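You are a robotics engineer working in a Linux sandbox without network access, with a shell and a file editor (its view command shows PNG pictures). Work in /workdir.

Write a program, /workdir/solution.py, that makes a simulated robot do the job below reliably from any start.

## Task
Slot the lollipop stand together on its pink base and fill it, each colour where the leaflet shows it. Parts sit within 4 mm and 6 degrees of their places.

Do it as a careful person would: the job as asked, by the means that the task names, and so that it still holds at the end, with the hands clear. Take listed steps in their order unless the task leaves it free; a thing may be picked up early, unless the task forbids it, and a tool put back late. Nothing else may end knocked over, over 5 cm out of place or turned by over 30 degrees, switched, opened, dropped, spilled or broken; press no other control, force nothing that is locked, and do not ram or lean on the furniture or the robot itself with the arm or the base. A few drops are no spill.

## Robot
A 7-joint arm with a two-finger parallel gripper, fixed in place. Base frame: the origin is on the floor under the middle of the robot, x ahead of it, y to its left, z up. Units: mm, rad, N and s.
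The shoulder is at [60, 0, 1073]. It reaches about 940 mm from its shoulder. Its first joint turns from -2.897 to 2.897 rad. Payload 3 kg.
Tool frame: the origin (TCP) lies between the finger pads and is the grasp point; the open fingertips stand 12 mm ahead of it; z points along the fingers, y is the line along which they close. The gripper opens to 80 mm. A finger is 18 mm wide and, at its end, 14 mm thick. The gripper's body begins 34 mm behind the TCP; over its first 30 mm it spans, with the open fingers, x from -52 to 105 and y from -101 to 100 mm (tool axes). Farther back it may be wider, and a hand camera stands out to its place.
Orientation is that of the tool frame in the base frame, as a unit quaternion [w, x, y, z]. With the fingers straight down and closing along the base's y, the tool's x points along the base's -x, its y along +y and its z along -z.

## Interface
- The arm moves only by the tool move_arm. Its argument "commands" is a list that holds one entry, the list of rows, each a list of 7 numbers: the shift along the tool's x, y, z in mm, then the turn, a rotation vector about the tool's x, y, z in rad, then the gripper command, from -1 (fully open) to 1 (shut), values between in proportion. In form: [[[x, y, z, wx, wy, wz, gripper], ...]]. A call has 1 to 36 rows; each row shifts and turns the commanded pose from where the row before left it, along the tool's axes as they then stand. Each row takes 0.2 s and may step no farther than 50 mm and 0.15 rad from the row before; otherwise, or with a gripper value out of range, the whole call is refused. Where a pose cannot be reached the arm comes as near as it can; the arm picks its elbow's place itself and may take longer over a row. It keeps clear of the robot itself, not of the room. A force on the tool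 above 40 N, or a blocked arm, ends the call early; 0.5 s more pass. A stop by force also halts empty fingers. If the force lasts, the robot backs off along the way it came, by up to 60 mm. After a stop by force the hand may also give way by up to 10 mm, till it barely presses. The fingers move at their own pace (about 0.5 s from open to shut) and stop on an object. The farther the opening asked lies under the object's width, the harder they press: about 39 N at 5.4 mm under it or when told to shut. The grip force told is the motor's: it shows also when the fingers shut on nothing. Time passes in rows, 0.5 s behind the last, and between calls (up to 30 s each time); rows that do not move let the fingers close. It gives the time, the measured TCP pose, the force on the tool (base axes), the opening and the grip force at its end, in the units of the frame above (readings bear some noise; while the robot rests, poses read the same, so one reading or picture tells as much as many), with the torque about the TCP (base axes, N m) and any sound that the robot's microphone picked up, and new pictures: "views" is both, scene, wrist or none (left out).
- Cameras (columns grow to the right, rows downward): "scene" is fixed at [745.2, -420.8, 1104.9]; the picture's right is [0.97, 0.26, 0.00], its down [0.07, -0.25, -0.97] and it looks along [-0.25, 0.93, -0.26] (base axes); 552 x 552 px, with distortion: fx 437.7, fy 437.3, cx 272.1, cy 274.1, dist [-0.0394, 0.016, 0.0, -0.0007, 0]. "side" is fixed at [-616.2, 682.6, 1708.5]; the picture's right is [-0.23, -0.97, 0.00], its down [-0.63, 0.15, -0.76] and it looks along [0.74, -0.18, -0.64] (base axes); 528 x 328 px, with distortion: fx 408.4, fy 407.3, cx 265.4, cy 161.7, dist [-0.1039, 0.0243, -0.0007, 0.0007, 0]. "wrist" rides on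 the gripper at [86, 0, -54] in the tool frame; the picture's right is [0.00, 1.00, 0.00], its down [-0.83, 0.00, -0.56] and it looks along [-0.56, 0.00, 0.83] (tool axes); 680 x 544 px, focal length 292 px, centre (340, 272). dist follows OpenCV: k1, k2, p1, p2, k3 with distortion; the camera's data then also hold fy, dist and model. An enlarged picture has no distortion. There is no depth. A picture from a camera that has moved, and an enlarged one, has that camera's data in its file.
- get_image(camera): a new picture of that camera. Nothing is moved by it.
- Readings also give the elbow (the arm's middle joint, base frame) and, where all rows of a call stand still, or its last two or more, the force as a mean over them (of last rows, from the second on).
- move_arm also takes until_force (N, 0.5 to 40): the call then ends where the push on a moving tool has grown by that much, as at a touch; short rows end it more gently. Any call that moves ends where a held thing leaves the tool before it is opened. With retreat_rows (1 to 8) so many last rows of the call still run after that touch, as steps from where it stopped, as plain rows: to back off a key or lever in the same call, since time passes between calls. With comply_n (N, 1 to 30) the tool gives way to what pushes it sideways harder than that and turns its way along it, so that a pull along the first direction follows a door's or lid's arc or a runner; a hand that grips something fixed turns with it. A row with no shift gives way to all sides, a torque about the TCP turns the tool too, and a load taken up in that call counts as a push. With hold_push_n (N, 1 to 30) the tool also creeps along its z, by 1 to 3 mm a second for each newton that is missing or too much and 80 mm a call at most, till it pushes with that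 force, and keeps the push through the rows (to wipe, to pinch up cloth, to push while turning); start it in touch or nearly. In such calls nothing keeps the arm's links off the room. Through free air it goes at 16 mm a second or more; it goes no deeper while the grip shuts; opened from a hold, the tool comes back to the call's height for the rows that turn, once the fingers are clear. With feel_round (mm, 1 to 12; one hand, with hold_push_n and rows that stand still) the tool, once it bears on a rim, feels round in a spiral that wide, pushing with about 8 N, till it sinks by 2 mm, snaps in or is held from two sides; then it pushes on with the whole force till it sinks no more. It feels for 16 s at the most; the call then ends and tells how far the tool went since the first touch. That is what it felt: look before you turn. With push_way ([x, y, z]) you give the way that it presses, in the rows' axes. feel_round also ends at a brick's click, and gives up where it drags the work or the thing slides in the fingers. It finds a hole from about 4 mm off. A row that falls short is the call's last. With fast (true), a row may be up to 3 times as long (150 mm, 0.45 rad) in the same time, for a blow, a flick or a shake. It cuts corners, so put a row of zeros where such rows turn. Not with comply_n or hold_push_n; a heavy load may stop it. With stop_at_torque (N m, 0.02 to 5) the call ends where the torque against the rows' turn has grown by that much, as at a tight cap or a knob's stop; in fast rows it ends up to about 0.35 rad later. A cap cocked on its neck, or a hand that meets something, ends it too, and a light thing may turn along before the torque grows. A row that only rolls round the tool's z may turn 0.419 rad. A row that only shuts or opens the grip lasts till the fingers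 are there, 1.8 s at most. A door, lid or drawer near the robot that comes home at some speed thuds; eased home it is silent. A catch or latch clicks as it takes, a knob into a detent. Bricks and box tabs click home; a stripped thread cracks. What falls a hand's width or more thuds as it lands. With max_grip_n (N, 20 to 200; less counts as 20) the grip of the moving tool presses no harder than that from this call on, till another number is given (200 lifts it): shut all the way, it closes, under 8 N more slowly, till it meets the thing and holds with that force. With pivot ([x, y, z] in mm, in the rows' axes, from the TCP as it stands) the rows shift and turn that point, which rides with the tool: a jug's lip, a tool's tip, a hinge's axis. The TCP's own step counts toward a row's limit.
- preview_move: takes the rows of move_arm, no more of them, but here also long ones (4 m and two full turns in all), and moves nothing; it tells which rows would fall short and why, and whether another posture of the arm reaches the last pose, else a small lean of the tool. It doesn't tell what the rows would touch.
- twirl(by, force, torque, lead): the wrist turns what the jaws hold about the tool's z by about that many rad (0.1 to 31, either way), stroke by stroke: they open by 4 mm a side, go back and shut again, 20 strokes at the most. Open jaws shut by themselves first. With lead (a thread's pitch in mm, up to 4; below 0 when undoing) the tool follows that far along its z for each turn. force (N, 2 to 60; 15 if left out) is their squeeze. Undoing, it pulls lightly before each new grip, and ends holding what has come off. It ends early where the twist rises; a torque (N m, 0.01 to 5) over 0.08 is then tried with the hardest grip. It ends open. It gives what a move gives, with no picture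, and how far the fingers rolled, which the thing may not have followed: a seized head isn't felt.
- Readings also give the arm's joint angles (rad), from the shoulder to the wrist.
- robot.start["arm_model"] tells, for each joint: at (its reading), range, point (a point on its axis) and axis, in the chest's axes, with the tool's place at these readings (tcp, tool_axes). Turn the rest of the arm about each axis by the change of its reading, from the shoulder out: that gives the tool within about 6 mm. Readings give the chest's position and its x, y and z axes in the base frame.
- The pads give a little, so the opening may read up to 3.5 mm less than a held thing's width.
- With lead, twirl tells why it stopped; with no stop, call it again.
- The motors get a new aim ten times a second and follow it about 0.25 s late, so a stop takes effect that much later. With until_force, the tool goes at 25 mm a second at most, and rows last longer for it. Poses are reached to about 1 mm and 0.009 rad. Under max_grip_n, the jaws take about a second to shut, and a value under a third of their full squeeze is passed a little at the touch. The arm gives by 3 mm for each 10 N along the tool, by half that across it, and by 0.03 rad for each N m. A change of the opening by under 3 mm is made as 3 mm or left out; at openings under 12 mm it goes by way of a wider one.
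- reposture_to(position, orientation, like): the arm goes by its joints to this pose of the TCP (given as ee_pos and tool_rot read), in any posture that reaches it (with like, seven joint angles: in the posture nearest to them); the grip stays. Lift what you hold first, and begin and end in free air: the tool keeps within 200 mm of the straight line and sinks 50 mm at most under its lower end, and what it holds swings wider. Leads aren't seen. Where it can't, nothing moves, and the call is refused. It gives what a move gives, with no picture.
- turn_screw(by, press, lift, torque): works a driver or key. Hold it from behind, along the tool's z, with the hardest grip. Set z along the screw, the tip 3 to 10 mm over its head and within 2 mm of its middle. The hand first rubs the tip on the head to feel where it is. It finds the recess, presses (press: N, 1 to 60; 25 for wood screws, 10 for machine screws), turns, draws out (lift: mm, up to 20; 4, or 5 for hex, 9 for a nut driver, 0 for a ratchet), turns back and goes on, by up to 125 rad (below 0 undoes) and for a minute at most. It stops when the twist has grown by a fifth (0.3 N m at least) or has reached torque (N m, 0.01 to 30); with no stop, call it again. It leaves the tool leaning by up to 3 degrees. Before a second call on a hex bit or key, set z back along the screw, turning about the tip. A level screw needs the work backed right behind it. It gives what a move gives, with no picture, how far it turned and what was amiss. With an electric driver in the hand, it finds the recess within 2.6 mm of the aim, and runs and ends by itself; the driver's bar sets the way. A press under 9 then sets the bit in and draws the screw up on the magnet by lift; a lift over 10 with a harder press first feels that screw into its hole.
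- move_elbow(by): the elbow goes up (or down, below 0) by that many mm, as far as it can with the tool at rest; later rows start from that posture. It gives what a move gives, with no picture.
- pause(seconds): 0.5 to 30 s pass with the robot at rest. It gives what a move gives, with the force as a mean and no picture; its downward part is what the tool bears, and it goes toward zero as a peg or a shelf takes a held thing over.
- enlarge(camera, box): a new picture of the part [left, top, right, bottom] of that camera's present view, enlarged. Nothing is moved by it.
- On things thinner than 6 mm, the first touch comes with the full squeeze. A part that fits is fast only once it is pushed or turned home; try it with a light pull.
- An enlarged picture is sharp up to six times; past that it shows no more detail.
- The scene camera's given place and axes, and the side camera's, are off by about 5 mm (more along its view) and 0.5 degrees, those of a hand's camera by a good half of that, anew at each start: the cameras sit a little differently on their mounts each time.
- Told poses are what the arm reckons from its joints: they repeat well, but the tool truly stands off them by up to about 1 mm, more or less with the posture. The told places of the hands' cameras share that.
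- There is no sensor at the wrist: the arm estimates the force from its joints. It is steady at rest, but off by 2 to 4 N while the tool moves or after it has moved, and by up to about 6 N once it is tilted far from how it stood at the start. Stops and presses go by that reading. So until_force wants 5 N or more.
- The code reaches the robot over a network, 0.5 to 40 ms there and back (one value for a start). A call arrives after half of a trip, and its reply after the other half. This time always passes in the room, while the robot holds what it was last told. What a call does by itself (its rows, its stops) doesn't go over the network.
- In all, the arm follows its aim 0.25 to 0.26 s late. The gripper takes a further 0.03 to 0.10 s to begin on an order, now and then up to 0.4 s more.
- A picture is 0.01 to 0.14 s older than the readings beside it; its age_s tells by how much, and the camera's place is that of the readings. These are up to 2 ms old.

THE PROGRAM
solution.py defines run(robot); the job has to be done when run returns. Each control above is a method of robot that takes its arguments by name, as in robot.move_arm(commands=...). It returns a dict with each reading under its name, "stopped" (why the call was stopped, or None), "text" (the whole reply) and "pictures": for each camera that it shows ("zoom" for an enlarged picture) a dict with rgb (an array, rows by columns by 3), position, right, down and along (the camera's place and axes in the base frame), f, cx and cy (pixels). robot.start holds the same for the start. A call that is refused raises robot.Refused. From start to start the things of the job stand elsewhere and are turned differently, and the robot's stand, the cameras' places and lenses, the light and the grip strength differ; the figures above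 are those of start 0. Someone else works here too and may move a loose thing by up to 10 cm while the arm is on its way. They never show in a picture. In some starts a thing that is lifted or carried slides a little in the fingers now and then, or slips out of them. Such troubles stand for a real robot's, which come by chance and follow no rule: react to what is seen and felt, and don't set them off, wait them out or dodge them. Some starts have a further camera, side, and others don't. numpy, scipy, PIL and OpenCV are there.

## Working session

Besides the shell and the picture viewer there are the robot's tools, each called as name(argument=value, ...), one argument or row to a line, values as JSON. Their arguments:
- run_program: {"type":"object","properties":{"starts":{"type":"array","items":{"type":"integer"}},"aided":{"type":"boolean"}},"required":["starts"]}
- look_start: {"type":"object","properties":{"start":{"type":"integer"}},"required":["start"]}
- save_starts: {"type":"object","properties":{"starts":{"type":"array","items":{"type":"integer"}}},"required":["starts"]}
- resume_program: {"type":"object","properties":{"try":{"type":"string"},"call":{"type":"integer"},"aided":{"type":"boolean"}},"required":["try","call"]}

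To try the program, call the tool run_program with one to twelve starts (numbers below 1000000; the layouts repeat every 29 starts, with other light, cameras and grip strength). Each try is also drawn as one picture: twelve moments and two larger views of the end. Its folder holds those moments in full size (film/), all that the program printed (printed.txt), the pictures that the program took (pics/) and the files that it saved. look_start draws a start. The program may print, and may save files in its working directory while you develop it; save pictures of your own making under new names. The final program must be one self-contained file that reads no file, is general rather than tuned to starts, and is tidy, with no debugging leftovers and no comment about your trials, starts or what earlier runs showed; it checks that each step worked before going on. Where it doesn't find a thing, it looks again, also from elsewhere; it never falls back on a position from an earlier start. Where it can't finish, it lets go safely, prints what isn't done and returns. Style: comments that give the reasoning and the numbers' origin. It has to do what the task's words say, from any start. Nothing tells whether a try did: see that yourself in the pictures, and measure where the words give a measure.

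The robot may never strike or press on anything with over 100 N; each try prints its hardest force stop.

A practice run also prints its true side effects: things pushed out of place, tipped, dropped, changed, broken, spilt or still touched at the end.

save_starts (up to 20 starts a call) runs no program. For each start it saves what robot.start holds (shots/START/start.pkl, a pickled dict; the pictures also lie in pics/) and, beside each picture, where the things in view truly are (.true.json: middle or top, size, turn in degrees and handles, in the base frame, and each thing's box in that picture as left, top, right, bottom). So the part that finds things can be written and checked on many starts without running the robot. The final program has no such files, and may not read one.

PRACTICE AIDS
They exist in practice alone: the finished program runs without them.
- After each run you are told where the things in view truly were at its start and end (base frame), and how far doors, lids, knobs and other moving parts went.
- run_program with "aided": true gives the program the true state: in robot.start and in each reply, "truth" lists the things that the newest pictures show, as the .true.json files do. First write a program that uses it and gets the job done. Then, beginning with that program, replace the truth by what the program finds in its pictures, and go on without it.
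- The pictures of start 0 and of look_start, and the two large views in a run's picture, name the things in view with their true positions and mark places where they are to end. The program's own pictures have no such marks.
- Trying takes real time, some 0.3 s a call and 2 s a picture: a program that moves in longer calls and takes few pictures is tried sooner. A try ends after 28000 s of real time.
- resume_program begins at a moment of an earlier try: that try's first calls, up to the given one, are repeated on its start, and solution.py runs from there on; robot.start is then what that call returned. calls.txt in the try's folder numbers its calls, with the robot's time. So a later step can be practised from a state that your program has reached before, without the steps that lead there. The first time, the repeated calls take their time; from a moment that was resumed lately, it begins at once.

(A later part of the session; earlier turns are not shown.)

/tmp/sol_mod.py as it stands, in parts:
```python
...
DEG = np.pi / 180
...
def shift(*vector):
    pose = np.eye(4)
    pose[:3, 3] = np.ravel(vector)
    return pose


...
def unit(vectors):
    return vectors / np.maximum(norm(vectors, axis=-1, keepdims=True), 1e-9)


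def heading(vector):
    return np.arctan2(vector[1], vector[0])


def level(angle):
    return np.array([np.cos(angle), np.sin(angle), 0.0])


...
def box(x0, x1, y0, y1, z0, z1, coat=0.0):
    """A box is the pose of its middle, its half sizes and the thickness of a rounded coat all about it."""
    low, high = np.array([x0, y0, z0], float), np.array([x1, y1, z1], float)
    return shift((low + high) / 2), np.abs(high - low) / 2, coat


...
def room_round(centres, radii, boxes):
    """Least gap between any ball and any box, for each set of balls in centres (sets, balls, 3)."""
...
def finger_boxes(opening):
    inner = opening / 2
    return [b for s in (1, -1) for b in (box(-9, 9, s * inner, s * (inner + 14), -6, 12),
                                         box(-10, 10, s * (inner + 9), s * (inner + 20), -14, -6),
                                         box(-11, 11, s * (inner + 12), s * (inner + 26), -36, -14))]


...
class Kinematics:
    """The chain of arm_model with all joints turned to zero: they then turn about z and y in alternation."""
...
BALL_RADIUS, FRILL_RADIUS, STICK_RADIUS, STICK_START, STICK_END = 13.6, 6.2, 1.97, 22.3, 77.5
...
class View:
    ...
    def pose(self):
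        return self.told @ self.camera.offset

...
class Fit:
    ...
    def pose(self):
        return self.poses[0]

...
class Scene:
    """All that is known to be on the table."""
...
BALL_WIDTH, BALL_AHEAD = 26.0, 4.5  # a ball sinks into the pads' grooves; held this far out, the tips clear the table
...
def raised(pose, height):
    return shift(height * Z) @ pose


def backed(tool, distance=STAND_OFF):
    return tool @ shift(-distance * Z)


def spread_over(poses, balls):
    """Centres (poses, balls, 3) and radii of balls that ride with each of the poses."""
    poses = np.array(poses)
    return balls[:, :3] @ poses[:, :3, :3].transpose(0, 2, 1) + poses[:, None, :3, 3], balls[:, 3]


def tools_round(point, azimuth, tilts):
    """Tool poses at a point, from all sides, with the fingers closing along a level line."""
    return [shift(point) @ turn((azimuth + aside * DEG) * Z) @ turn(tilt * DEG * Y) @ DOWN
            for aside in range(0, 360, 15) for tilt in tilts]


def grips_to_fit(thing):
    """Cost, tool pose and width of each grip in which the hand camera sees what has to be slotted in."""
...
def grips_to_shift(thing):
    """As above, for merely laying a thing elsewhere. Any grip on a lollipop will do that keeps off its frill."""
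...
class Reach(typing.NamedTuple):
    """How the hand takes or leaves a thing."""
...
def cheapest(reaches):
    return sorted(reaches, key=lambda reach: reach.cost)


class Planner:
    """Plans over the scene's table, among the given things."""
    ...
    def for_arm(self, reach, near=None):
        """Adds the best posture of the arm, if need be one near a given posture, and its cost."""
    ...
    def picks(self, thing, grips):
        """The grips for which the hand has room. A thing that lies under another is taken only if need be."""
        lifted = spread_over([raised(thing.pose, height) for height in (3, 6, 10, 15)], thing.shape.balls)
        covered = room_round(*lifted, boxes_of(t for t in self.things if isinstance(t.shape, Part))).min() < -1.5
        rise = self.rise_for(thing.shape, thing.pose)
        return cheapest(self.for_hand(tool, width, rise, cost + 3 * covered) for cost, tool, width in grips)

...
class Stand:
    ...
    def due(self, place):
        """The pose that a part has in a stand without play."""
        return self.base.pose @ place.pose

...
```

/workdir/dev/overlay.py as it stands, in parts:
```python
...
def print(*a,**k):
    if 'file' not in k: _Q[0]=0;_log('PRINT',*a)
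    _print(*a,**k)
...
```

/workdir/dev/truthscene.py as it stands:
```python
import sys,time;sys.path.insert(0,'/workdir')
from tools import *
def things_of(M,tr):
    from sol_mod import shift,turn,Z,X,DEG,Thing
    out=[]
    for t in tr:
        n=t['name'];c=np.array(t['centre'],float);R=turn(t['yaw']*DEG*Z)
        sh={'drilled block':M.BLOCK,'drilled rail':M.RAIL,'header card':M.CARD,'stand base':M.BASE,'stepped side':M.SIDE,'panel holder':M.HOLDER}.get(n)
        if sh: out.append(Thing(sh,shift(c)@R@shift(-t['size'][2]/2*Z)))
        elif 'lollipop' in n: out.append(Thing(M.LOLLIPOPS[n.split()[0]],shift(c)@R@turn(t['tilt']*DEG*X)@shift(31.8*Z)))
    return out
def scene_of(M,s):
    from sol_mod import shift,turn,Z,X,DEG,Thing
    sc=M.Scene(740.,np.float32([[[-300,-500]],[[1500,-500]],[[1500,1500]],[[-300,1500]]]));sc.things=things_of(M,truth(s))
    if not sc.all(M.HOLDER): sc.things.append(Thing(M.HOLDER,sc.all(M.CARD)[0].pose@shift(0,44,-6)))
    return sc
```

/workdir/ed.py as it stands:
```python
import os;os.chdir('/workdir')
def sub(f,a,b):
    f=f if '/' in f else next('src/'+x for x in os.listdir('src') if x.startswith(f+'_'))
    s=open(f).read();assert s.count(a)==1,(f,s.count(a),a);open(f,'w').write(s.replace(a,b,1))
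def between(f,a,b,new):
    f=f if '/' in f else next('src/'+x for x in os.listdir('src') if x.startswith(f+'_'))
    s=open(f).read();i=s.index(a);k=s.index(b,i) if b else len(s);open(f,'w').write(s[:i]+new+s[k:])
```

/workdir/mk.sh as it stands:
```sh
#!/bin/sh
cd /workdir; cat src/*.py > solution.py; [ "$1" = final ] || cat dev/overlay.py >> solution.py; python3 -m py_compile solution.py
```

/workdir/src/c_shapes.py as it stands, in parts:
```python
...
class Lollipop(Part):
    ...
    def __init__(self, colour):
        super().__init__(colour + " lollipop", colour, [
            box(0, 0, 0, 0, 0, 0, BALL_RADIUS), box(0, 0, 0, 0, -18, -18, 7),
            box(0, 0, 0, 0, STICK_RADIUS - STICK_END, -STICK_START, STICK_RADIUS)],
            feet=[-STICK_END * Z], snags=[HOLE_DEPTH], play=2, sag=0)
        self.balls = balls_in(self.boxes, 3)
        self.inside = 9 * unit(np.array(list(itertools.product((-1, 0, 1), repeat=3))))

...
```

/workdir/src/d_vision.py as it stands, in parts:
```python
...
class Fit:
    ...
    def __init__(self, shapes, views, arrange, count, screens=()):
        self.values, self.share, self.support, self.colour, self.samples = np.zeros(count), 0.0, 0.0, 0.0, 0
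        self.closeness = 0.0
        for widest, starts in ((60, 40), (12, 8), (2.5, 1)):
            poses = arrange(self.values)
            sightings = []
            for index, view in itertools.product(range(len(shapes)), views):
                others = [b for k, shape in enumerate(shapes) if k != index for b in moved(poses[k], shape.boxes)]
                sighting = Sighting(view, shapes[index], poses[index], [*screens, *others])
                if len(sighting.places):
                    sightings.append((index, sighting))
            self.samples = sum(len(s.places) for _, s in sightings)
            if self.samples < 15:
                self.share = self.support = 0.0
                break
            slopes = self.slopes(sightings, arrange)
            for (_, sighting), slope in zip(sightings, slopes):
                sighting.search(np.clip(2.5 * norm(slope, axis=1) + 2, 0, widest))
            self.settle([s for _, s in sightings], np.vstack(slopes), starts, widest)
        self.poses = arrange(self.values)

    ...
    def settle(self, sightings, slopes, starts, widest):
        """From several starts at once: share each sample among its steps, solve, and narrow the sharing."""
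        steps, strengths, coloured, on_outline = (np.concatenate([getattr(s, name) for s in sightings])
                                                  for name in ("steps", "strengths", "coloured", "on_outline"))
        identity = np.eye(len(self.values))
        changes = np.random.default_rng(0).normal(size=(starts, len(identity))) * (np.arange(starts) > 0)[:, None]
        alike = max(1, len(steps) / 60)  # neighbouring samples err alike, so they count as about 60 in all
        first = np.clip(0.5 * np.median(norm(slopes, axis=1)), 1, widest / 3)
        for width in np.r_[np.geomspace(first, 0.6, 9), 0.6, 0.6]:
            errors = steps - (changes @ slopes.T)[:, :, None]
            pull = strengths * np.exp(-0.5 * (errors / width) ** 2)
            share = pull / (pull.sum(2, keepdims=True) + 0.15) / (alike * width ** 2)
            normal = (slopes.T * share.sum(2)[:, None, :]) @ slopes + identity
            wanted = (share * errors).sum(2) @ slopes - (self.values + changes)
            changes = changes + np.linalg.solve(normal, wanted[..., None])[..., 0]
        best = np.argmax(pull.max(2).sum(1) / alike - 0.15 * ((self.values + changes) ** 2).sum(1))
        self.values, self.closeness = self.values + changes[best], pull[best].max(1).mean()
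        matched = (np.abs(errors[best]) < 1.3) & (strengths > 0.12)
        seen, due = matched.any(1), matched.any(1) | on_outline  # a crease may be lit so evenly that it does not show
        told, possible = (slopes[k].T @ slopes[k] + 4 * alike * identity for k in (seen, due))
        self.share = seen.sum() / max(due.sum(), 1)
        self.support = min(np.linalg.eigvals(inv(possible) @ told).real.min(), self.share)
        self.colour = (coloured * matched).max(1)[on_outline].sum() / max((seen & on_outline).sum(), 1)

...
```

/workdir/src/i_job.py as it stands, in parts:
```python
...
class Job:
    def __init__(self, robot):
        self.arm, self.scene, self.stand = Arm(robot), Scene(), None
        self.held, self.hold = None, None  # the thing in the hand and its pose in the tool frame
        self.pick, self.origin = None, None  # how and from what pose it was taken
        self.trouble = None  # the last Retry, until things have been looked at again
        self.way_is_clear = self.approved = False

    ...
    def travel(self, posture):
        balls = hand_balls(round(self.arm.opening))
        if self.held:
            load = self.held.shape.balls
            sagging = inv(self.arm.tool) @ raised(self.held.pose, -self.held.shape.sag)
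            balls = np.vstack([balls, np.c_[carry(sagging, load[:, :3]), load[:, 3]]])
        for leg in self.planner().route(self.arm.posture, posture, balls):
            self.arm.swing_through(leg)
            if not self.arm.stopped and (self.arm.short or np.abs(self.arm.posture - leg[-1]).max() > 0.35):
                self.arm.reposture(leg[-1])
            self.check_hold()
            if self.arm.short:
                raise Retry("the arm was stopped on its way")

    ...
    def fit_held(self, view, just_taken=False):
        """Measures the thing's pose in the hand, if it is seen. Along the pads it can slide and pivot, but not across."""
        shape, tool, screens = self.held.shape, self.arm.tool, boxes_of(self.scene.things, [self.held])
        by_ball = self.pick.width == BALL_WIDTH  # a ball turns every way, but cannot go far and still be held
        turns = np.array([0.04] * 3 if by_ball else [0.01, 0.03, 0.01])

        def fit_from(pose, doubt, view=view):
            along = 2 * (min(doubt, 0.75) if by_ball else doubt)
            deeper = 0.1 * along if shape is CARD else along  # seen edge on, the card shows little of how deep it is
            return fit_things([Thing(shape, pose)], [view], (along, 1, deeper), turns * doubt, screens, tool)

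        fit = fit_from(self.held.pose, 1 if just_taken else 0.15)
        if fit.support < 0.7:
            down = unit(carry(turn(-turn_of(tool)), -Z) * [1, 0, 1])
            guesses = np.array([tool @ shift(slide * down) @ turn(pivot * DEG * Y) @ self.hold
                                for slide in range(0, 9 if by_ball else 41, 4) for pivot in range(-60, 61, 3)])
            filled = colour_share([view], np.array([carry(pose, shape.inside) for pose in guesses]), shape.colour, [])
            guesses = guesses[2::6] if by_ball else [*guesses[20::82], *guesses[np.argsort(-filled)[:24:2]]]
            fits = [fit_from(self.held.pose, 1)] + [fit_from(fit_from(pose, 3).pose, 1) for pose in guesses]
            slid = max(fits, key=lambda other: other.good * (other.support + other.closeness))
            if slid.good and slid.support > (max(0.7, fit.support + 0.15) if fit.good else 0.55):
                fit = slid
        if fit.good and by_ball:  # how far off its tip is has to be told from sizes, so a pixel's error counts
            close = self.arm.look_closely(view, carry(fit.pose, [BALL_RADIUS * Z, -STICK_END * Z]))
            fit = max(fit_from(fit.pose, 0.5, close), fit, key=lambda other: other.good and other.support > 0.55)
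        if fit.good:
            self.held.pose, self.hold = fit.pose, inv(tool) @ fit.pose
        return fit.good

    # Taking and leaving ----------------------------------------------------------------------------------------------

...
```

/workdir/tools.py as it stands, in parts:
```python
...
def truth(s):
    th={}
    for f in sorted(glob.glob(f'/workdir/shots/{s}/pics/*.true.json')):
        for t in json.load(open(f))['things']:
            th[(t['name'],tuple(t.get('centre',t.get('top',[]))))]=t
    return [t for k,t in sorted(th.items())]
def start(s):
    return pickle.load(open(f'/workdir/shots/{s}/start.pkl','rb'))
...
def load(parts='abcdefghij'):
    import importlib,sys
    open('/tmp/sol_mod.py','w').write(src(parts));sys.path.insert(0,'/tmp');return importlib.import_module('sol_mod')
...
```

```bash
cd /workdir && python3 - <<'E'
from ed import *
between('g','ROBOT_STAND = ','\n\n\ndef crowding','''ROBOT_STAND = [box(-130, 150, -100, 100, 0, 1000), box(-175, -160, 165, 180, 0, 1600)]  # the arm's foot, and a mast''')
between('g','def grips_to_shift','def alike_poses','''def grips_to_shift(thing):
    """As above, for merely laying a thing elsewhere. Any grip on a lollipop will do that keeps off its frill."""
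    if not isinstance(thing.shape, Lollipop):
        yield from grips_to_fit(thing)
        return
    stick, fingers = -thing.pose[:3, 2], finger_boxes(BALL_WIDTH) + finger_boxes(BALL_WIDTH + 14)
    frill = np.array([[*FRILL_RADIUS * level(angle)[:2], -STICK_START, 0] for angle in np.arange(0, 360, 30) * DEG]
                     + [[0, 0, -down, STICK_RADIUS] for down in range(24, 50, 3)])
    for tool in tools_round(thing.pose[:3, 3], heading(stick), range(-48, 49, 12)):
        sideways, steepness = abs(stick @ tool[:3, 1]), -tool[2, 2]
        if sideways < 0.05:
            yield 4 + 6 * (1 - steepness), shift((STICK_START + 12) * stick) @ backed(tool, 6), 2 * STICK_RADIUS
        away = -unit(stick - (stick @ tool[:3, 1]) * tool[:3, 1])
        for aside in (0, 2, 4):  # a slanting grip holds the ball nearer to the pads' edge
            grip = shift(aside * away) @ backed(tool, BALL_AHEAD)
            if room_round(*spread_over([inv(grip) @ thing.pose], frill), fingers)[0] > 0:
                yield 2 * sideways + 3 * (1 - steepness) + aside / 2, grip, BALL_WIDTH
                break


''')
E
cat > dev/t_shift.py <<'E'
from truthscene import *
np.set_printoptions(precision=1,suppress=True,linewidth=200)
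M=load();from sol_mod import *
for s in map(int,sys.argv[1:]):
    sc=M.Scene();sc.table_height=740.;sc.things=things_of(M,truth(s));K=Kinematics(start(s));o=[]
    for t in sc.things:
        if isinstance(t.shape,Lollipop):
            pl=Planner(K,sc,[x for x in sc.things if x is not t]);best=Reach()
            for p in pl.picks(t,grips_to_shift(t)):
                if p.cost<best.cost: best=cheapest([best,pl.for_arm(p)])[0]
            if best.cost>3.2: o.append(f'{t.shape.name[:3]}{t.pose[:2,3].round()} {best.cost:.1f}'+(f' w{best.width:.0f} {-t.pose[:3,2]@best.tool[:3,:3]} {(inv(best.tool)@t.pose)[:3,3]}' if best.cost<999 else ''))
    if o: print(s,*o,sep=' | ',flush=True)
E
cd dev && python3 t_shift.py $(seq 0 28)
```

```text
1 | yel[ 95. 464.] 3.3 w26 [-1.  -0.   0.2] [-0.  -0.   4.5]
4 | gre[645. 219.] 4.1 w26 [-1.  -0.3 -0. ] [ 0.  -0.   4.5]
5 | red[753. 239.] 3.2 w26 [-0.7  0.7 -0.1] [-0.   0.   4.5] | red[922.  81.] 5.0 w26 [-0.7  0.7 -0.3] [0.  0.  4.5]
7 | gre[929. 143.] 4.5 w26 [-0.9  0.  -0.5] [-0.  -0.   4.5]
14 | gre[590.  80.] 3.4 w26 [ 0.7 -0.7 -0.1] [0.  0.  4.5]
15 | gre[908. 192.] 8.5 w26 [ 0.2 -0.9  0.5] [1.7 0.  8.1]
19 | red[532. 366.] 1000.0
23 | gre[709. 296.] 4.3 w26 [ 0.6 -0.7  0.4] [-0.   0.   4.5]
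27 | yel[657. 189.] 8.1 w4 [ 1.  -0.  -0.1] [-34.3   0.    7.8]
28 | gre[539. 248.] 5.0 w26 [-0.9 -0.  -0.5] [0.  0.  4.5] | red[470. 246.] 3.3 w26 [-1.  -0.   0.2] [0.  0.  4.5] | yel[529. 221.] 3.8 w26 [-1.  -0.3  0.2] [ 0.  -0.   4.5]
```

```bash
cd /workdir && python3 - <<'E'
from ed import *
sub('d','''        self.closeness = 0.0
''','''        self.closeness, self.seen = 0.0, 0
''')
sub('d','''        self.share = seen.sum() / max(due.sum(), 1)''','''        self.seen, self.share = seen.sum(), seen.sum() / max(due.sum(), 1)''')
sub('i','''            slid = max(fits, key=lambda other: other.good * (other.support + other.closeness))
            if slid.good and slid.support > (max(0.7, fit.support + 0.15) if fit.good else 0.55):
                fit = slid
''','''            least = max(0.7, fit.support + 0.15) if fit.good else 0.55  # hiding edges must not pass for seeing them
            fit = max((other for other in fits if other.good and other.support > least and other.seen > fit.seen + 5),
                      key=lambda other: other.support + other.closeness, default=fit)
''')
sub('i','''        return fit.good

    # Taking''','''        self.sag = shape.sag if fit.good else 60
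        return fit.good

    # Taking''')
sub('i',"raised(self.held.pose, -self.held.shape.sag)","raised(self.held.pose, -self.sag)")
sub('i','''        self.pick, self.origin = None''','''        self.sag = 0  # how much lower than that it may hang
        self.pick, self.origin = None''')
sub('c',"play=2, sag=0)","play=2, sag=10)")
E
./mk.sh
```

```text
(no output)
```

run_program(
  starts=[1,2,6,15,18,21,22,23,24,25,26,27],
  aided=true,
)

```text
start 1: the program ran to its end; ended at 774 s after 493 calls; force stops 0; side effects: none; picture: runs/027_start1/film.png
truly, at the start (base frame, mm): stand base middle [284.0, 536.0, 752.0], turned -48.0 degrees; stepped side middle [91.0, 779.0, 833.0], turned -11.0 degrees; stepped side middle [178.0, 808.0, 833.0], turned 169.0 degrees; drilled rail middle [-17.0, 590.0, 751.0], turned 132.0 degrees; drilled rail middle [272.0, 247.0, 751.0], turned -58.0 degrees; header card middle [122.0, 729.0, 792.0], turned -11.0 degrees; red lollipop middle [612.0, 357.0, 748.0], turned 59.0 degrees; yellow lollipop middle [77.0, 490.0, 748.0], turned 35.0 degrees; green lollipop middle [497.0, 340.0, 748.0], turned -172.0 degrees; green lollipop middle [213.0, 435.0, 748.0], turned -132.0 degrees; red lollipop middle [505.0, 452.0, 748.0], turned 58.0 degrees; yellow lollipop middle [445.0, 149.0, 748.0], turned -84.0 degrees; drilled block middle [396.0, 325.0, 754.0], turned -45.0 degrees
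truly, at the end (base frame, mm): stand base middle [284.0, 536.0, 752.0], turned -48.0 degrees; stepped side middle [222.0, 605.0, 837.0], turned 42.0 degrees; stepped side middle [346.0, 469.0, 837.0], turned 42.0 degrees; drilled rail middle [253.0, 509.0, 796.0], turned 132.0 degrees; drilled rail middle [289.0, 541.0, 841.0], turned 132.0 degrees; header card middle [320.0, 569.0, 934.0], turned -48.0 degrees; red lollipop middle [292.0, 542.0, 881.0], turned 131.0 degrees; yellow lollipop middle [256.0, 511.0, 836.0], turned -159.0 degrees; green lollipop middle [497.0, 340.0, 748.0], turned -172.0 degrees; green lollipop middle [256.0, 582.0, 881.0], turned 145.0 degrees; red lollipop middle [218.0, 552.0, 836.0], turned 73.0 degrees; yellow lollipop middle [323.0, 499.0, 881.0], turned 103.0 degrees; drilled block middle [396.0, 325.0, 754.0], turned -45.0 degrees; panel holder middle [130.0, 772.0, 753.0], turned -11.0 degrees; leaflet middle [623.0, 606.0, 873.0], turned -48.0 degrees
Trying again: the rail has slipped out
Trying again: the rail is not where it was
Trying again: there is no clear way
Trying again: there is no clear way
Trying again: there is no clear way
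Trying again: there is no clear way
Trying again: there is no clear way
Trying again: there is no clear way
Trying again: there is no clear way
Trying again: there is no clear way
Trying again: there is no clear way
Trying again: there is no clear way
Trying again: there is no clear way
Trying again: there is no clear way
Trying again: there is no clear way
Trying again: there is no clear way
Trying again: there is no clear way
Trying again: there is no clear way
Trying again: there is no clear way
Trying again: there is no clear way
Trying again: there is no clear way
Trying again: there is no clear way
Trying again: there is no clear way
Trying again: there is no clear way
Trying again: there is no clear way
Trying again: there is no clear way
Trying again: there is no clear way
Trying again: there is no clear way
Trying again: there is no clear way
Trying again: there is no clear way
Trying again: there is no clear way
Trying again: there is no clear way
Trying again: there is no clear way
Trying again: there is no clear way
Not finished: the same step keeps failing. Not in place: green lollipop in the front rail.
t 773.7 calls 493 pics 126 cpu 89

start 2: the program ran to its end; ended at 733 s after 483 calls; force stops 0; side effects: none; picture: runs/027_start2/film.png
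truly, at the start (base frame, mm): stand base middle [400.0, 499.0, 752.0], turned -46.0 degrees; stepped side middle [210.0, 765.0, 833.0], turned -28.0 degrees; stepped side middle [301.0, 767.0, 833.0], turned 152.0 degrees; drilled rail middle [124.0, 619.0, 751.0], turned -21.0 degrees; drilled rail middle [292.0, 383.0, 751.0], turned -43.0 degrees; header card middle [225.0, 707.0, 792.0], turned -28.0 degrees; red lollipop middle [586.0, 464.0, 748.0], turned 95.0 degrees; yellow lollipop middle [616.0, 117.0, 749.0], turned 8.0 degrees; green lollipop middle [692.0, 332.0, 748.0], turned -141.0 degrees; green lollipop middle [389.0, 246.0, 748.0], turned 93.0 degrees; red lollipop middle [625.0, 411.0, 748.0], turned -76.0 degrees; yellow lollipop middle [511.0, 185.0, 748.0], turned -15.0 degrees; drilled block middle [573.0, 290.0, 754.0], turned -45.0 degrees
truly, at the end (base frame, mm): stand base middle [400.0, 499.0, 752.0], turned -46.0 degrees; stepped side middle [336.0, 565.0, 837.0], turned 44.0 degrees; stepped side middle [465.0, 434.0, 837.0], turned 44.0 degrees; drilled rail middle [405.0, 504.0, 841.0], turned -46.0 degrees; drilled rail middle [370.0, 470.0, 796.0], turned -46.0 degrees; header card middle [435.0, 534.0, 934.0], turned -46.0 degrees; red lollipop middle [408.0, 506.0, 881.0], turned 144.0 degrees; yellow lollipop middle [372.0, 472.0, 836.0], turned -79.0 degrees; green lollipop middle [410.0, 433.0, 836.0], turned -172.0 degrees; green lollipop middle [369.0, 546.0, 881.0], turned 135.0 degrees; red lollipop middle [333.0, 512.0, 836.0], turned -124.0 degrees; yellow lollipop middle [446.0, 467.0, 881.0], turned 177.0 degrees; drilled block middle [573.0, 290.0, 754.0], turned -45.0 degrees; leaflet middle [769.0, 502.0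, 873.0], turned -46.0 degrees
Trying again: the red lollipop has slipped out
Trying again: the yellow lollipop is not where it was
t 732.8 calls 483 pics 144 cpu 80

start 6: the program ran to its end; ended at 768 s after 499 calls; force stops 0; side effects: none; picture: runs/027_start6/film.png
truly, at the start (base frame, mm): stand base middle [524.0, 496.0, 752.0], turned -38.0 degrees; stepped side middle [297.0, 711.0, 833.0], turned -20.0 degrees; stepped side middle [387.0, 724.0, 833.0], turned 160.0 degrees; drilled rail middle [194.0, 584.0, 751.0], turned 143.0 degrees; drilled rail middle [396.0, 430.0, 751.0], turned -49.0 degrees; header card middle [319.0, 655.0, 792.0], turned -20.0 degrees; red lollipop middle [680.0, 360.0, 748.0], turned -162.0 degrees; yellow lollipop middle [419.0, 290.0, 748.0], turned -61.0 degrees; green lollipop middle [575.0, 152.0, 748.0], turned -144.0 degrees; green lollipop middle [692.0, 69.0, 748.0], turned 128.0 degrees; red lollipop middle [538.0, 261.0, 748.0], turned -77.0 degrees; yellow lollipop middle [762.0, 422.0, 748.0], turned -123.0 degrees; drilled block middle [679.0, 255.0, 754.0], turned -45.0 degrees
truly, at the end (base frame, mm): stand base middle [524.0, 496.0, 752.0], turned -38.0 degrees; stepped side middle [452.0, 554.0, 837.0], turned 52.0 degrees; stepped side middle [597.0, 440.0, 837.0], turned 52.0 degrees; drilled rail middle [529.0, 502.0, 841.0], turned -38.0 degrees; drilled rail middle [498.0, 465.0, 796.0], turned 142.0 degrees; header card middle [554.0, 535.0, 934.0], turned 142.0 degrees; red lollipop middle [533.0, 503.0, 881.0], turned 141.0 degrees; yellow lollipop middle [500.0, 467.0, 836.0], turned -54.0 degrees; green lollipop middle [488.0, 538.0, 881.0], turned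 95.0 degrees; green lollipop middle [544.0, 433.0, 836.0], turned -153.0 degrees; red lollipop middle [457.0, 501.0, 836.0], turned 141.0 degrees; yellow lollipop middle [574.0, 470.0, 881.0], turned -179.0 degrees; leaflet middle [838.0, 536.0, 873.0], turned -46.0 degrees; drilled block middle [679.0, 255.0, 754.0], turned -45.0 degrees
Trying again: the rail has slipped out
Trying again: the rail is not where it was
Trying again: the yellow lollipop has slipped out
t 767.6 calls 499 pics 144 cpu 82

start 15: the program ran to its end; ended at 732 s after 471 calls; force stops 0; side effects: none; picture: runs/027_start15/film.png
truly, at the start (base frame, mm): stand base middle [551.0, 403.0, 752.0], turned -47.0 degrees; stepped side middle [372.0, 684.0, 833.0], turned -38.0 degrees; stepped side middle [462.0, 669.0, 833.0], turned 142.0 degrees; drilled rail middle [249.0, 564.0, 751.0], turned -38.0 degrees; drilled rail middle [406.0, 328.0, 751.0], turned -43.0 degrees; header card middle [376.0, 625.0, 792.0], turned -38.0 degrees; red lollipop middle [624.0, 481.0, 748.0], turned 75.0 degrees; yellow lollipop middle [553.0, 195.0, 748.0], turned -143.0 degrees; green lollipop middle [901.0, 223.0, 748.0], turned 12.0 degrees; green lollipop middle [633.0, 135.0, 748.0], turned -56.0 degrees; red lollipop middle [791.0, 346.0, 748.0], turned 84.0 degrees; yellow lollipop middle [704.0, 78.0, 748.0], turned 88.0 degrees; panel holder middle [403.0, 659.0, 753.0], turned -38.0 degrees; drilled block middle [714.0, 219.0, 754.0], turned -45.0 degrees
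truly, at the end (base frame, mm): stand base middle [551.0, 403.0, 752.0], turned -47.0 degrees; stepped side middle [489.0, 470.0, 837.0], turned 43.0 degrees; stepped side middle [615.0, 336.0, 837.0], turned 43.0 degrees; drilled rail middle [556.0, 407.0, 841.0], turned 133.0 degrees; drilled rail middle [522.0, 375.0, 796.0], turned 133.0 degrees; header card middle [587.0, 437.0, 934.0], turned 133.0 degrees; red lollipop middle [557.0, 411.0, 881.0], turned 171.0 degrees; yellow lollipop middle [524.0, 376.0, 836.0], turned 79.0 degrees; green lollipop middle [562.0, 337.0, 836.0], turned 104.0 degrees; green lollipop middle [519.0, 452.0, 881.0], turned 142.0 degrees; red lollipop middle [485.0, 418.0, 836.0], turned 165.0 degrees; yellow lollipop middle [599.0, 366.0, 881.0], turned 178.0 degrees; drilled block middle [714.0, 219.0, 754.0], turned -45.0 degrees
t 732.1 calls 471 pics 133 cpu 78

start 18: the program ran to its end; ended at 627 s after 408 calls; force stops 0; side effects: none; picture: runs/027_start18/film.png
truly, at the start (base frame, mm): stand base middle [561.0, 358.0, 752.0], turned 90.0 degrees; stepped side middle [579.0, 665.0, 833.0], turned -89.0 degrees; stepped side middle [625.0, 586.0, 833.0], turned 91.0 degrees; drilled rail middle [424.0, 629.0, 751.0], turned 86.0 degrees; drilled rail middle [423.0, 389.0, 751.0], turned -87.0 degrees; header card middle [536.0, 623.0, 792.0], turned -89.0 degrees; red lollipop middle [724.0, -67.0, 748.0], turned 140.0 degrees; yellow lollipop middle [748.0, 201.0, 748.0], turned 30.0 degrees; green lollipop middle [430.0, 2.0, 748.0], turned 5.0 degrees; green lollipop middle [396.0, 224.0, 748.0], turned -33.0 degrees; red lollipop middle [468.0, 97.0, 748.0], turned -177.0 degrees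; yellow lollipop middle [491.0, 209.0, 748.0], turned -64.0 degrees; drilled block middle [560.0, 100.0, 754.0], turned -90.0 degrees; panel holder middle [580.0, 625.0, 753.0], turned -89.0 degrees
truly, at the end (base frame, mm): stand base middle [561.0, 358.0, 752.0], turned 90.0 degrees; stepped side middle [561.0, 451.0, 837.0], turned 0.0 degrees; stepped side middle [562.0, 267.0, 837.0], turned 0.0 degrees; drilled rail middle [568.0, 359.0, 841.0], turned 90.0 degrees; drilled rail middle [520.0, 359.0, 796.0], turned -90.0 degrees; header card middle [610.0, 358.0, 934.0], turned -89.0 degrees; red lollipop middle [571.0, 360.0, 881.0], turned 81.0 degrees; yellow lollipop middle [572.0, 302.0, 881.0], turned 71.0 degrees; green lollipop middle [564.0, 414.0, 881.0], turned 81.0 degrees; green lollipop middle [523.0, 304.0, 836.0], turned 160.0 degrees; red lollipop middle [523.0, 415.0, 836.0], turned 81.0 degrees; yellow lollipop middle [523.0, 359.0, 836.0], turned 114.0 degrees; drilled block middle [560.0, 100.0, 754.0], turned -90.0 degrees
t 627.5 calls 408 pics 121 cpu 61

start 21: the program ran to its end; ended at 658 s after 448 calls; force stops 1, the hardest at 40 N; side effects: none; picture: runs/027_start21/film.png
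truly, at the start (base frame, mm): stand base middle [518.0, 457.0, 752.0], turned -31.0 degrees; stepped side middle [324.0, 719.0, 833.0], turned -63.0 degrees; stepped side middle [400.0, 669.0, 833.0], turned 117.0 degrees; drilled rail middle [220.0, 510.0, 751.0], turned -51.0 degrees; drilled rail middle [466.0, 285.0, 751.0], turned -52.0 degrees; header card middle [304.0, 664.0, 792.0], turned -63.0 degrees; red lollipop middle [746.0, 398.0, 748.0], turned 66.0 degrees; yellow lollipop middle [832.0, 304.0, 748.0], turned 31.0 degrees; green lollipop middle [755.0, 311.0, 748.0], turned 37.0 degrees; green lollipop middle [624.0, 182.0, 748.0], turned 32.0 degrees; red lollipop middle [699.0, 99.0, 748.0], turned 114.0 degrees; yellow lollipop middle [539.0, 130.0, 745.0], turned 120.0 degrees; drilled block middle [679.0, 255.0, 754.0], turned -45.0 degrees
truly, at the end (base frame, mm): stand base middle [518.0, 457.0, 752.0], turned -31.0 degrees; stepped side middle [439.0, 504.0, 837.0], turned 59.0 degrees; stepped side middle [598.0, 410.0, 837.0], turned 59.0 degrees; drilled rail middle [522.0, 463.0, 841.0], turned 149.0 degrees; drilled rail middle [498.0, 421.0, 796.0], turned 149.0 degrees; header card middle [543.0, 498.0, 934.0], turned 150.0 degrees; red lollipop middle [522.0, 466.0, 881.0], turned 179.0 degrees; yellow lollipop middle [499.0, 425.0, 836.0], turned 164.0 degrees; green lollipop middle [477.0, 493.0, 881.0], turned 51.0 degrees; green lollipop middle [547.0, 395.0, 836.0], turned -161.0 degrees; red lollipop middle [452.0, 452.0, 836.0], turned -172.0 degrees; yellow lollipop middle [571.0, 438.0, 881.0], turned 166.0 degrees; drilled block middle [679.0, 255.0, 754.0], turned -45.0 degrees; leaflet middle [848.0, 549.0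, 873.0], turned -55.0 degrees
t 658.0 calls 448 pics 134 cpu 65

start 22: the program ran to its end; ended at 1852 s after 1098 calls; force stops 1, the hardest at 44 N; side effects: none; picture: runs/027_start22/film.png
truly, at the start (base frame, mm): stand base middle [470.0, 387.0, 752.0], turned -43.0 degrees; stepped side middle [292.0, 638.0, 833.0], turned -49.0 degrees; stepped side middle [378.0, 607.0, 833.0], turned 131.0 degrees; drilled rail middle [176.0, 516.0, 751.0], turned 119.0 degrees; drilled rail middle [338.0, 276.0, 751.0], turned 147.0 degrees; header card middle [286.0, 579.0, 792.0], turned -49.0 degrees; red lollipop middle [735.0, 88.0, 748.0], turned -30.0 degrees; yellow lollipop middle [610.0, 52.0, 748.0], turned 91.0 degrees; green lollipop middle [477.0, 163.0, 748.0], turned -28.0 degrees; green lollipop middle [701.0, 129.0, 748.0], turned -33.0 degrees; red lollipop middle [740.0, 193.0, 749.0], turned 135.0 degrees; yellow lollipop middle [662.0, 286.0, 748.0], turned -122.0 degrees; panel holder middle [319.0, 608.0, 753.0], turned -49.0 degrees
truly, at the end (base frame, mm): stand base middle [470.0, 387.0, 752.0], turned -43.0 degrees; stepped side middle [403.0, 450.0, 837.0], turned 47.0 degrees; stepped side middle [538.0, 325.0, 837.0], turned 47.0 degrees; drilled rail middle [474.0, 392.0, 841.0], turned -43.0 degrees; drilled rail middle [442.0, 357.0, 796.0], turned -43.0 degrees; header card middle [219.0, 580.0, 757.0], turned -50.0 degrees; red lollipop middle [735.0, 88.0, 748.0], turned -30.0 degrees; yellow lollipop middle [610.0, 52.0, 748.0], turned 91.0 degrees; green lollipop middle [477.0, 163.0, 748.0], turned -28.0 degrees; green lollipop middle [701.0, 129.0, 748.0], turned -33.0 degrees;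 red lollipop middle [742.0, -55.0, 749.0], turned -87.0 degrees; yellow lollipop middle [681.0, 324.0, 748.0], turned 13.0 degrees; leaflet middle [852.0, 386.0, 873.0], turned -54.0 degrees; drilled block middle [608.0, 184.0, 754.0], turned -45.0 degrees
Trying again: the rail has slipped out
Trying again: the card has slid in the fingers
Trying again: no card is to be seen
Trying again: no card is to be seen
Trying again: no card is to be seen
Trying again: no card is to be seen
Trying again: no card is to be seen
Trying again: no card is to be seen
Trying again: the card is not where it was
Trying again: no card is to be seen
Trying again: no card is to be seen
Trying again: no card is to be seen
Not finished: the same step keeps failing. Not in place: header card, green lollipop in the back rail, red lollipop in the back rail, yellow lollipop in the back rail, red lollipop in the front rail, yellow lollipop in the front rail, green lollipop in the front rail.
t 1851.5 calls 1098 pics 262 cpu 108

start 23: the program ran to its end; ended at 682 s after 452 calls; force stops 0; side effects: none; picture: runs/027_start23/film.png
truly, at the start (base frame, mm): stand base middle [466.0, 508.0, 752.0], turned 135.0 degrees; stepped side middle [245.0, 720.0, 833.0], turned -72.0 degrees; stepped side middle [311.0, 657.0, 833.0], turned 108.0 degrees; drilled rail middle [152.0, 557.0, 751.0], turned -37.0 degrees; drilled rail middle [408.0, 265.0, 751.0], turned 133.0 degrees; header card middle [215.0, 668.0, 792.0], turned -72.0 degrees; red lollipop middle [701.0, 330.0, 748.0], turned -92.0 degrees; yellow lollipop middle [679.0, 156.0, 748.0], turned 118.0 degrees; green lollipop middle [740.0, 292.0, 748.0], turned -98.0 degrees; green lollipop middle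 [790.0, 187.0, 748.0], turned 176.0 degrees; red lollipop middle [661.0, 88.0, 748.0], turned -73.0 degrees; yellow lollipop middle [667.0, 244.0, 793.0], turned -45.0 degrees; panel holder middle [257.0, 682.0, 753.0], turned -72.0 degrees
truly, at the end (base frame, mm): stand base middle [466.0, 508.0, 752.0], turned 135.0 degrees; stepped side middle [401.0, 573.0, 837.0], turned 45.0 degrees; stepped side middle [531.0, 443.0, 837.0], turned 45.0 degrees; drilled rail middle [470.0, 513.0, 841.0], turned 135.0 degrees; drilled rail middle [437.0, 479.0, 796.0], turned 135.0 degrees; header card middle [501.0, 542.0, 934.0], turned -45.0 degrees; red lollipop middle [473.0, 515.0, 881.0], turned 133.0 degrees; yellow lollipop middle [439.0, 482.0, 836.0], turned 176.0 degrees; green lollipop middle [433.0, 556.0, 881.0], turned 142.0 degrees; green lollipop middle [477.0, 443.0, 836.0], turned -179.0 degrees; red lollipop middle [399.0, 522.0, 836.0], turned 140.0 degrees; yellow lollipop middle [511.0, 476.0, 881.0], turned -15.0 degrees; drilled block middle [601.0, 268.0, 754.0], turned -45.0 degrees; leaflet middle [820.0, 466.0, 873.0], turned -53.0 degrees
t 681.7 calls 452 pics 132 cpu 63

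start 24: the program ran to its end; ended at 630 s after 428 calls; force stops 0; side effects: none; picture: runs/027_start24/film.png
truly, at the start (base frame, mm): stand base middle [485.0, 342.0, 752.0], turned -47.0 degrees; stepped side middle [235.0, 619.0, 833.0], turned -47.0 degrees; stepped side middle [322.0, 591.0, 833.0], turned 133.0 degrees; drilled rail middle [159.0, 472.0, 751.0], turned -79.0 degrees; drilled rail middle [393.0, 254.0, 751.0], turned -51.0 degrees; header card middle [231.0, 560.0, 792.0], turned -47.0 degrees; red lollipop middle [505.0, 85.0, 748.0], turned -67.0 degrees; yellow lollipop middle [518.0, 121.0, 748.0], turned 125.0 degrees; green lollipop middle [726.0, 1.0, 748.0], turned -168.0 degrees; green lollipop middle [690.0, 310.0, 748.0], turned 58.0 degrees; red lollipop middle [570.0, 56.0, 748.0], turned 75.0 degrees; yellow lollipop middle [401.0, 121.0, 745.0], turned 92.0 degrees; drilled block middle [643.0, 148.0, 754.0], turned -45.0 degrees
truly, at the end (base frame, mm): stand base middle [485.0, 342.0, 752.0], turned -47.0 degrees; stepped side middle [424.0, 410.0, 837.0], turned 42.0 degrees; stepped side middle [548.0, 275.0, 837.0], turned 42.0 degrees; drilled rail middle [490.0, 347.0, 841.0], turned 133.0 degrees; drilled rail middle [455.0, 315.0, 796.0], turned 133.0 degrees; header card middle [522.0, 375.0, 934.0], turned 132.0 degrees; red lollipop middle [493.0, 349.0, 881.0], turned 136.0 degrees; yellow lollipop middle [458.0, 317.0, 836.0], turned 80.0 degrees; green lollipop middle [495.0, 276.0, 836.0], turned 148.0 degrees; green lollipop middle [455.0, 391.0, 881.0], turned 139.0 degrees; red lollipop middle [419.0, 359.0, 836.0], turned 139.0 degrees; yellow lollipop middle [533.0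, 306.0, 881.0], turned 140.0 degrees; drilled block middle [643.0, 148.0, 754.0], turned -45.0 degrees; leaflet middle [824.0, 449.0, 873.0], turned -32.0 degrees
t 629.6 calls 428 pics 121 cpu 59

start 25: the program ran to its end; ended at 734 s after 484 calls; force stops 0; side effects: none; picture: runs/027_start25/film.png
truly, at the start (base frame, mm): stand base middle [454.0, 433.0, 752.0], turned -46.0 degrees; stepped side middle [296.0, 722.0, 833.0], turned -47.0 degrees; stepped side middle [382.0, 694.0, 833.0], turned 133.0 degrees; drilled rail middle [197.0, 622.0, 751.0], turned -29.0 degrees; drilled rail middle [463.0, 188.0, 751.0], turned -52.0 degrees; header card middle [291.0, 662.0, 792.0], turned -47.0 degrees; red lollipop middle [654.0, 52.0, 748.0], turned 73.0 degrees; yellow lollipop middle [519.0, 259.0, 748.0], turned 163.0 degrees; green lollipop middle [195.0, 433.0, 748.0], turned 72.0 degrees; green lollipop middle [592.0, 506.0, 748.0], turned -129.0 degrees; red lollipop middle [670.0, 423.0, 748.0], turned 73.0 degrees; yellow lollipop middle [802.0, 266.0, 748.0], turned -61.0 degrees; panel holder middle [323.0, 693.0, 753.0], turned -47.0 degrees
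truly, at the end (base frame, mm): stand base middle [454.0, 433.0, 752.0], turned -46.0 degrees; stepped side middle [390.0, 500.0, 837.0], turned 44.0 degrees; stepped side middle [518.0, 367.0, 837.0], turned 44.0 degrees; drilled rail middle [459.0, 438.0, 841.0], turned 134.0 degrees; drilled rail middle [424.0, 405.0, 796.0], turned -46.0 degrees; header card middle [488.0, 468.0, 934.0], turned 134.0 degrees; red lollipop middle [388.0, 447.0, 836.0], turned 107.0 degrees; yellow lollipop middle [499.0, 401.0, 881.0], turned 134.0 degrees; green lollipop middle [422.0, 481.0, 881.0], turned 173.0 degrees; green lollipop middle [465.0, 367.0, 836.0], turned -160.0 degrees; red lollipop middle [462.0, 440.0, 881.0], turned 131.0 degrees; yellow lollipop middle [426.0, 408.0, 836.0], turned 149.0 degrees; drilled block middle [643.0, 219.0, 754.0], turned -45.0 degrees
Trying again: there is no clear way
t 733.5 calls 484 pics 141 cpu 73

start 26: the program ran to its end; ended at 564 s after 387 calls; force stops 0; side effects: none; picture: runs/027_start26/film.png
truly, at the start (base frame, mm): stand base middle [443.0, 524.0, 752.0], turned -147.0 degrees; stepped side middle [241.0, 735.0, 833.0], turned -65.0 degrees; stepped side middle [314.0, 681.0, 833.0], turned 115.0 degrees; drilled rail middle [114.0, 568.0, 751.0], turned 119.0 degrees; drilled rail middle [321.0, 388.0, 751.0], turned -47.0 degrees; header card middle [217.0, 681.0, 792.0], turned -65.0 degrees; red lollipop middle [454.0, 174.0, 748.0], turned -10.0 degrees; yellow lollipop middle [325.0, 278.0, 749.0], turned -37.0 degrees; green lollipop middle [544.0, 55.0, 748.0], turned 165.0 degrees; green lollipop middle [567.0, 436.0, 748.0], turned -42.0 degrees; red lollipop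 middle [694.0, 317.0, 748.0], turned 13.0 degrees; yellow lollipop middle [733.0, 143.0, 748.0], turned -163.0 degrees; drilled block middle [573.0, 219.0, 754.0], turned -45.0 degrees; leaflet middle [820.0, 429.0, 873.0], turned -40.0 degrees
truly, at the end (base frame, mm): stand base middle [443.0, 524.0, 752.0], turned -147.0 degrees; stepped side middle [366.0, 474.0, 837.0], turned 123.0 degrees; stepped side middle [520.0, 575.0, 837.0], turned 123.0 degrees; drilled rail middle [465.0, 490.0, 796.0], turned 33.0 degrees; drilled rail middle [439.0, 530.0, 841.0], turned -147.0 degrees; header card middle [416.0, 564.0, 934.0], turned -147.0 degrees; red lollipop middle [438.0, 533.0, 881.0], turned -168.0 degrees; yellow lollipop middle [490.0, 560.0, 881.0], turned -36.0 degrees; green lollipop middle [510.0, 523.0, 836.0], turned -153.0 degrees; green lollipop middle [388.0, 500.0, 881.0], turned 176.0 degrees; red lollipop middle [416.0, 461.0, 836.0], turned -146.0 degrees; yellow lollipop middle [464.0, 492.0, 836.0], turned -155.0 degrees; leaflet middle [820.0, 429.0, 873.0], turned -40.0 degrees; drilled block middle [573.0, 219.0, 754.0], turned -45.0 degrees
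t 563.6 calls 387 pics 119 cpu 54

start 27: the program ran to its end; ended at 758 s after 484 calls; force stops 0; side effects: none; picture: runs/027_start27/film.png
truly, at the start (base frame, mm): stand base middle [528.0, 554.0, 752.0], turned -128.0 degrees; stepped side middle [294.0, 715.0, 833.0], turned -43.0 degrees; stepped side middle [383.0, 692.0, 833.0], turned 137.0 degrees; drilled rail middle [226.0, 511.0, 751.0], turned 147.0 degrees; drilled rail middle [461.0, 289.0, 751.0], turned 132.0 degrees; header card middle [293.0, 656.0, 792.0], turned -43.0 degrees; red lollipop middle [584.0, 167.0, 749.0], turned 109.0 degrees; yellow lollipop middle [659.0, 393.0, 748.0], turned 149.0 degrees; green lollipop middle [627.0, 451.0, 748.0], turned -176.0 degrees; green lollipop middle [812.0, 147.0, 748.0], turned -140.0 degrees; red lollipop middle [561.0, 400.0, 748.0], turned 136.0 degrees; yellow lollipop middle [662.0, 158.0, 748.0], turned -170.0 degrees; drilled block middle [679.0, 255.0, 754.0], turned -45.0 degrees
truly, at the end (base frame, mm): stand base middle [528.0, 554.0, 752.0], turned -128.0 degrees; stepped side middle [472.0, 482.0, 837.0], turned 142.0 degrees; stepped side middle [584.0, 628.0, 837.0], turned 142.0 degrees; drilled rail middle [523.0, 559.0, 841.0], turned 52.0 degrees; drilled rail middle [561.0, 530.0, 796.0], turned -128.0 degrees; header card middle [489.0, 584.0, 934.0], turned -128.0 degrees; red lollipop middle [525.0, 489.0, 836.0], turned -46.0 degrees; yellow lollipop middle [558.0, 532.0, 836.0], turned -142.0 degrees; green lollipop middle [486.0, 518.0, 881.0], turned -173.0 degrees; green lollipop middle [592.0, 576.0, 836.0], turned -179.0 degrees; red lollipop middle [520.0, 561.0, 881.0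], turned -113.0 degrees; yellow lollipop middle [556.0, 607.0, 881.0], turned -11.0 degrees; drilled block middle [679.0, 255.0, 754.0], turned -45.0 degrees
Trying again: the red lollipop is not where it was
t 758.3 calls 484 pics 143 cpu 95
```

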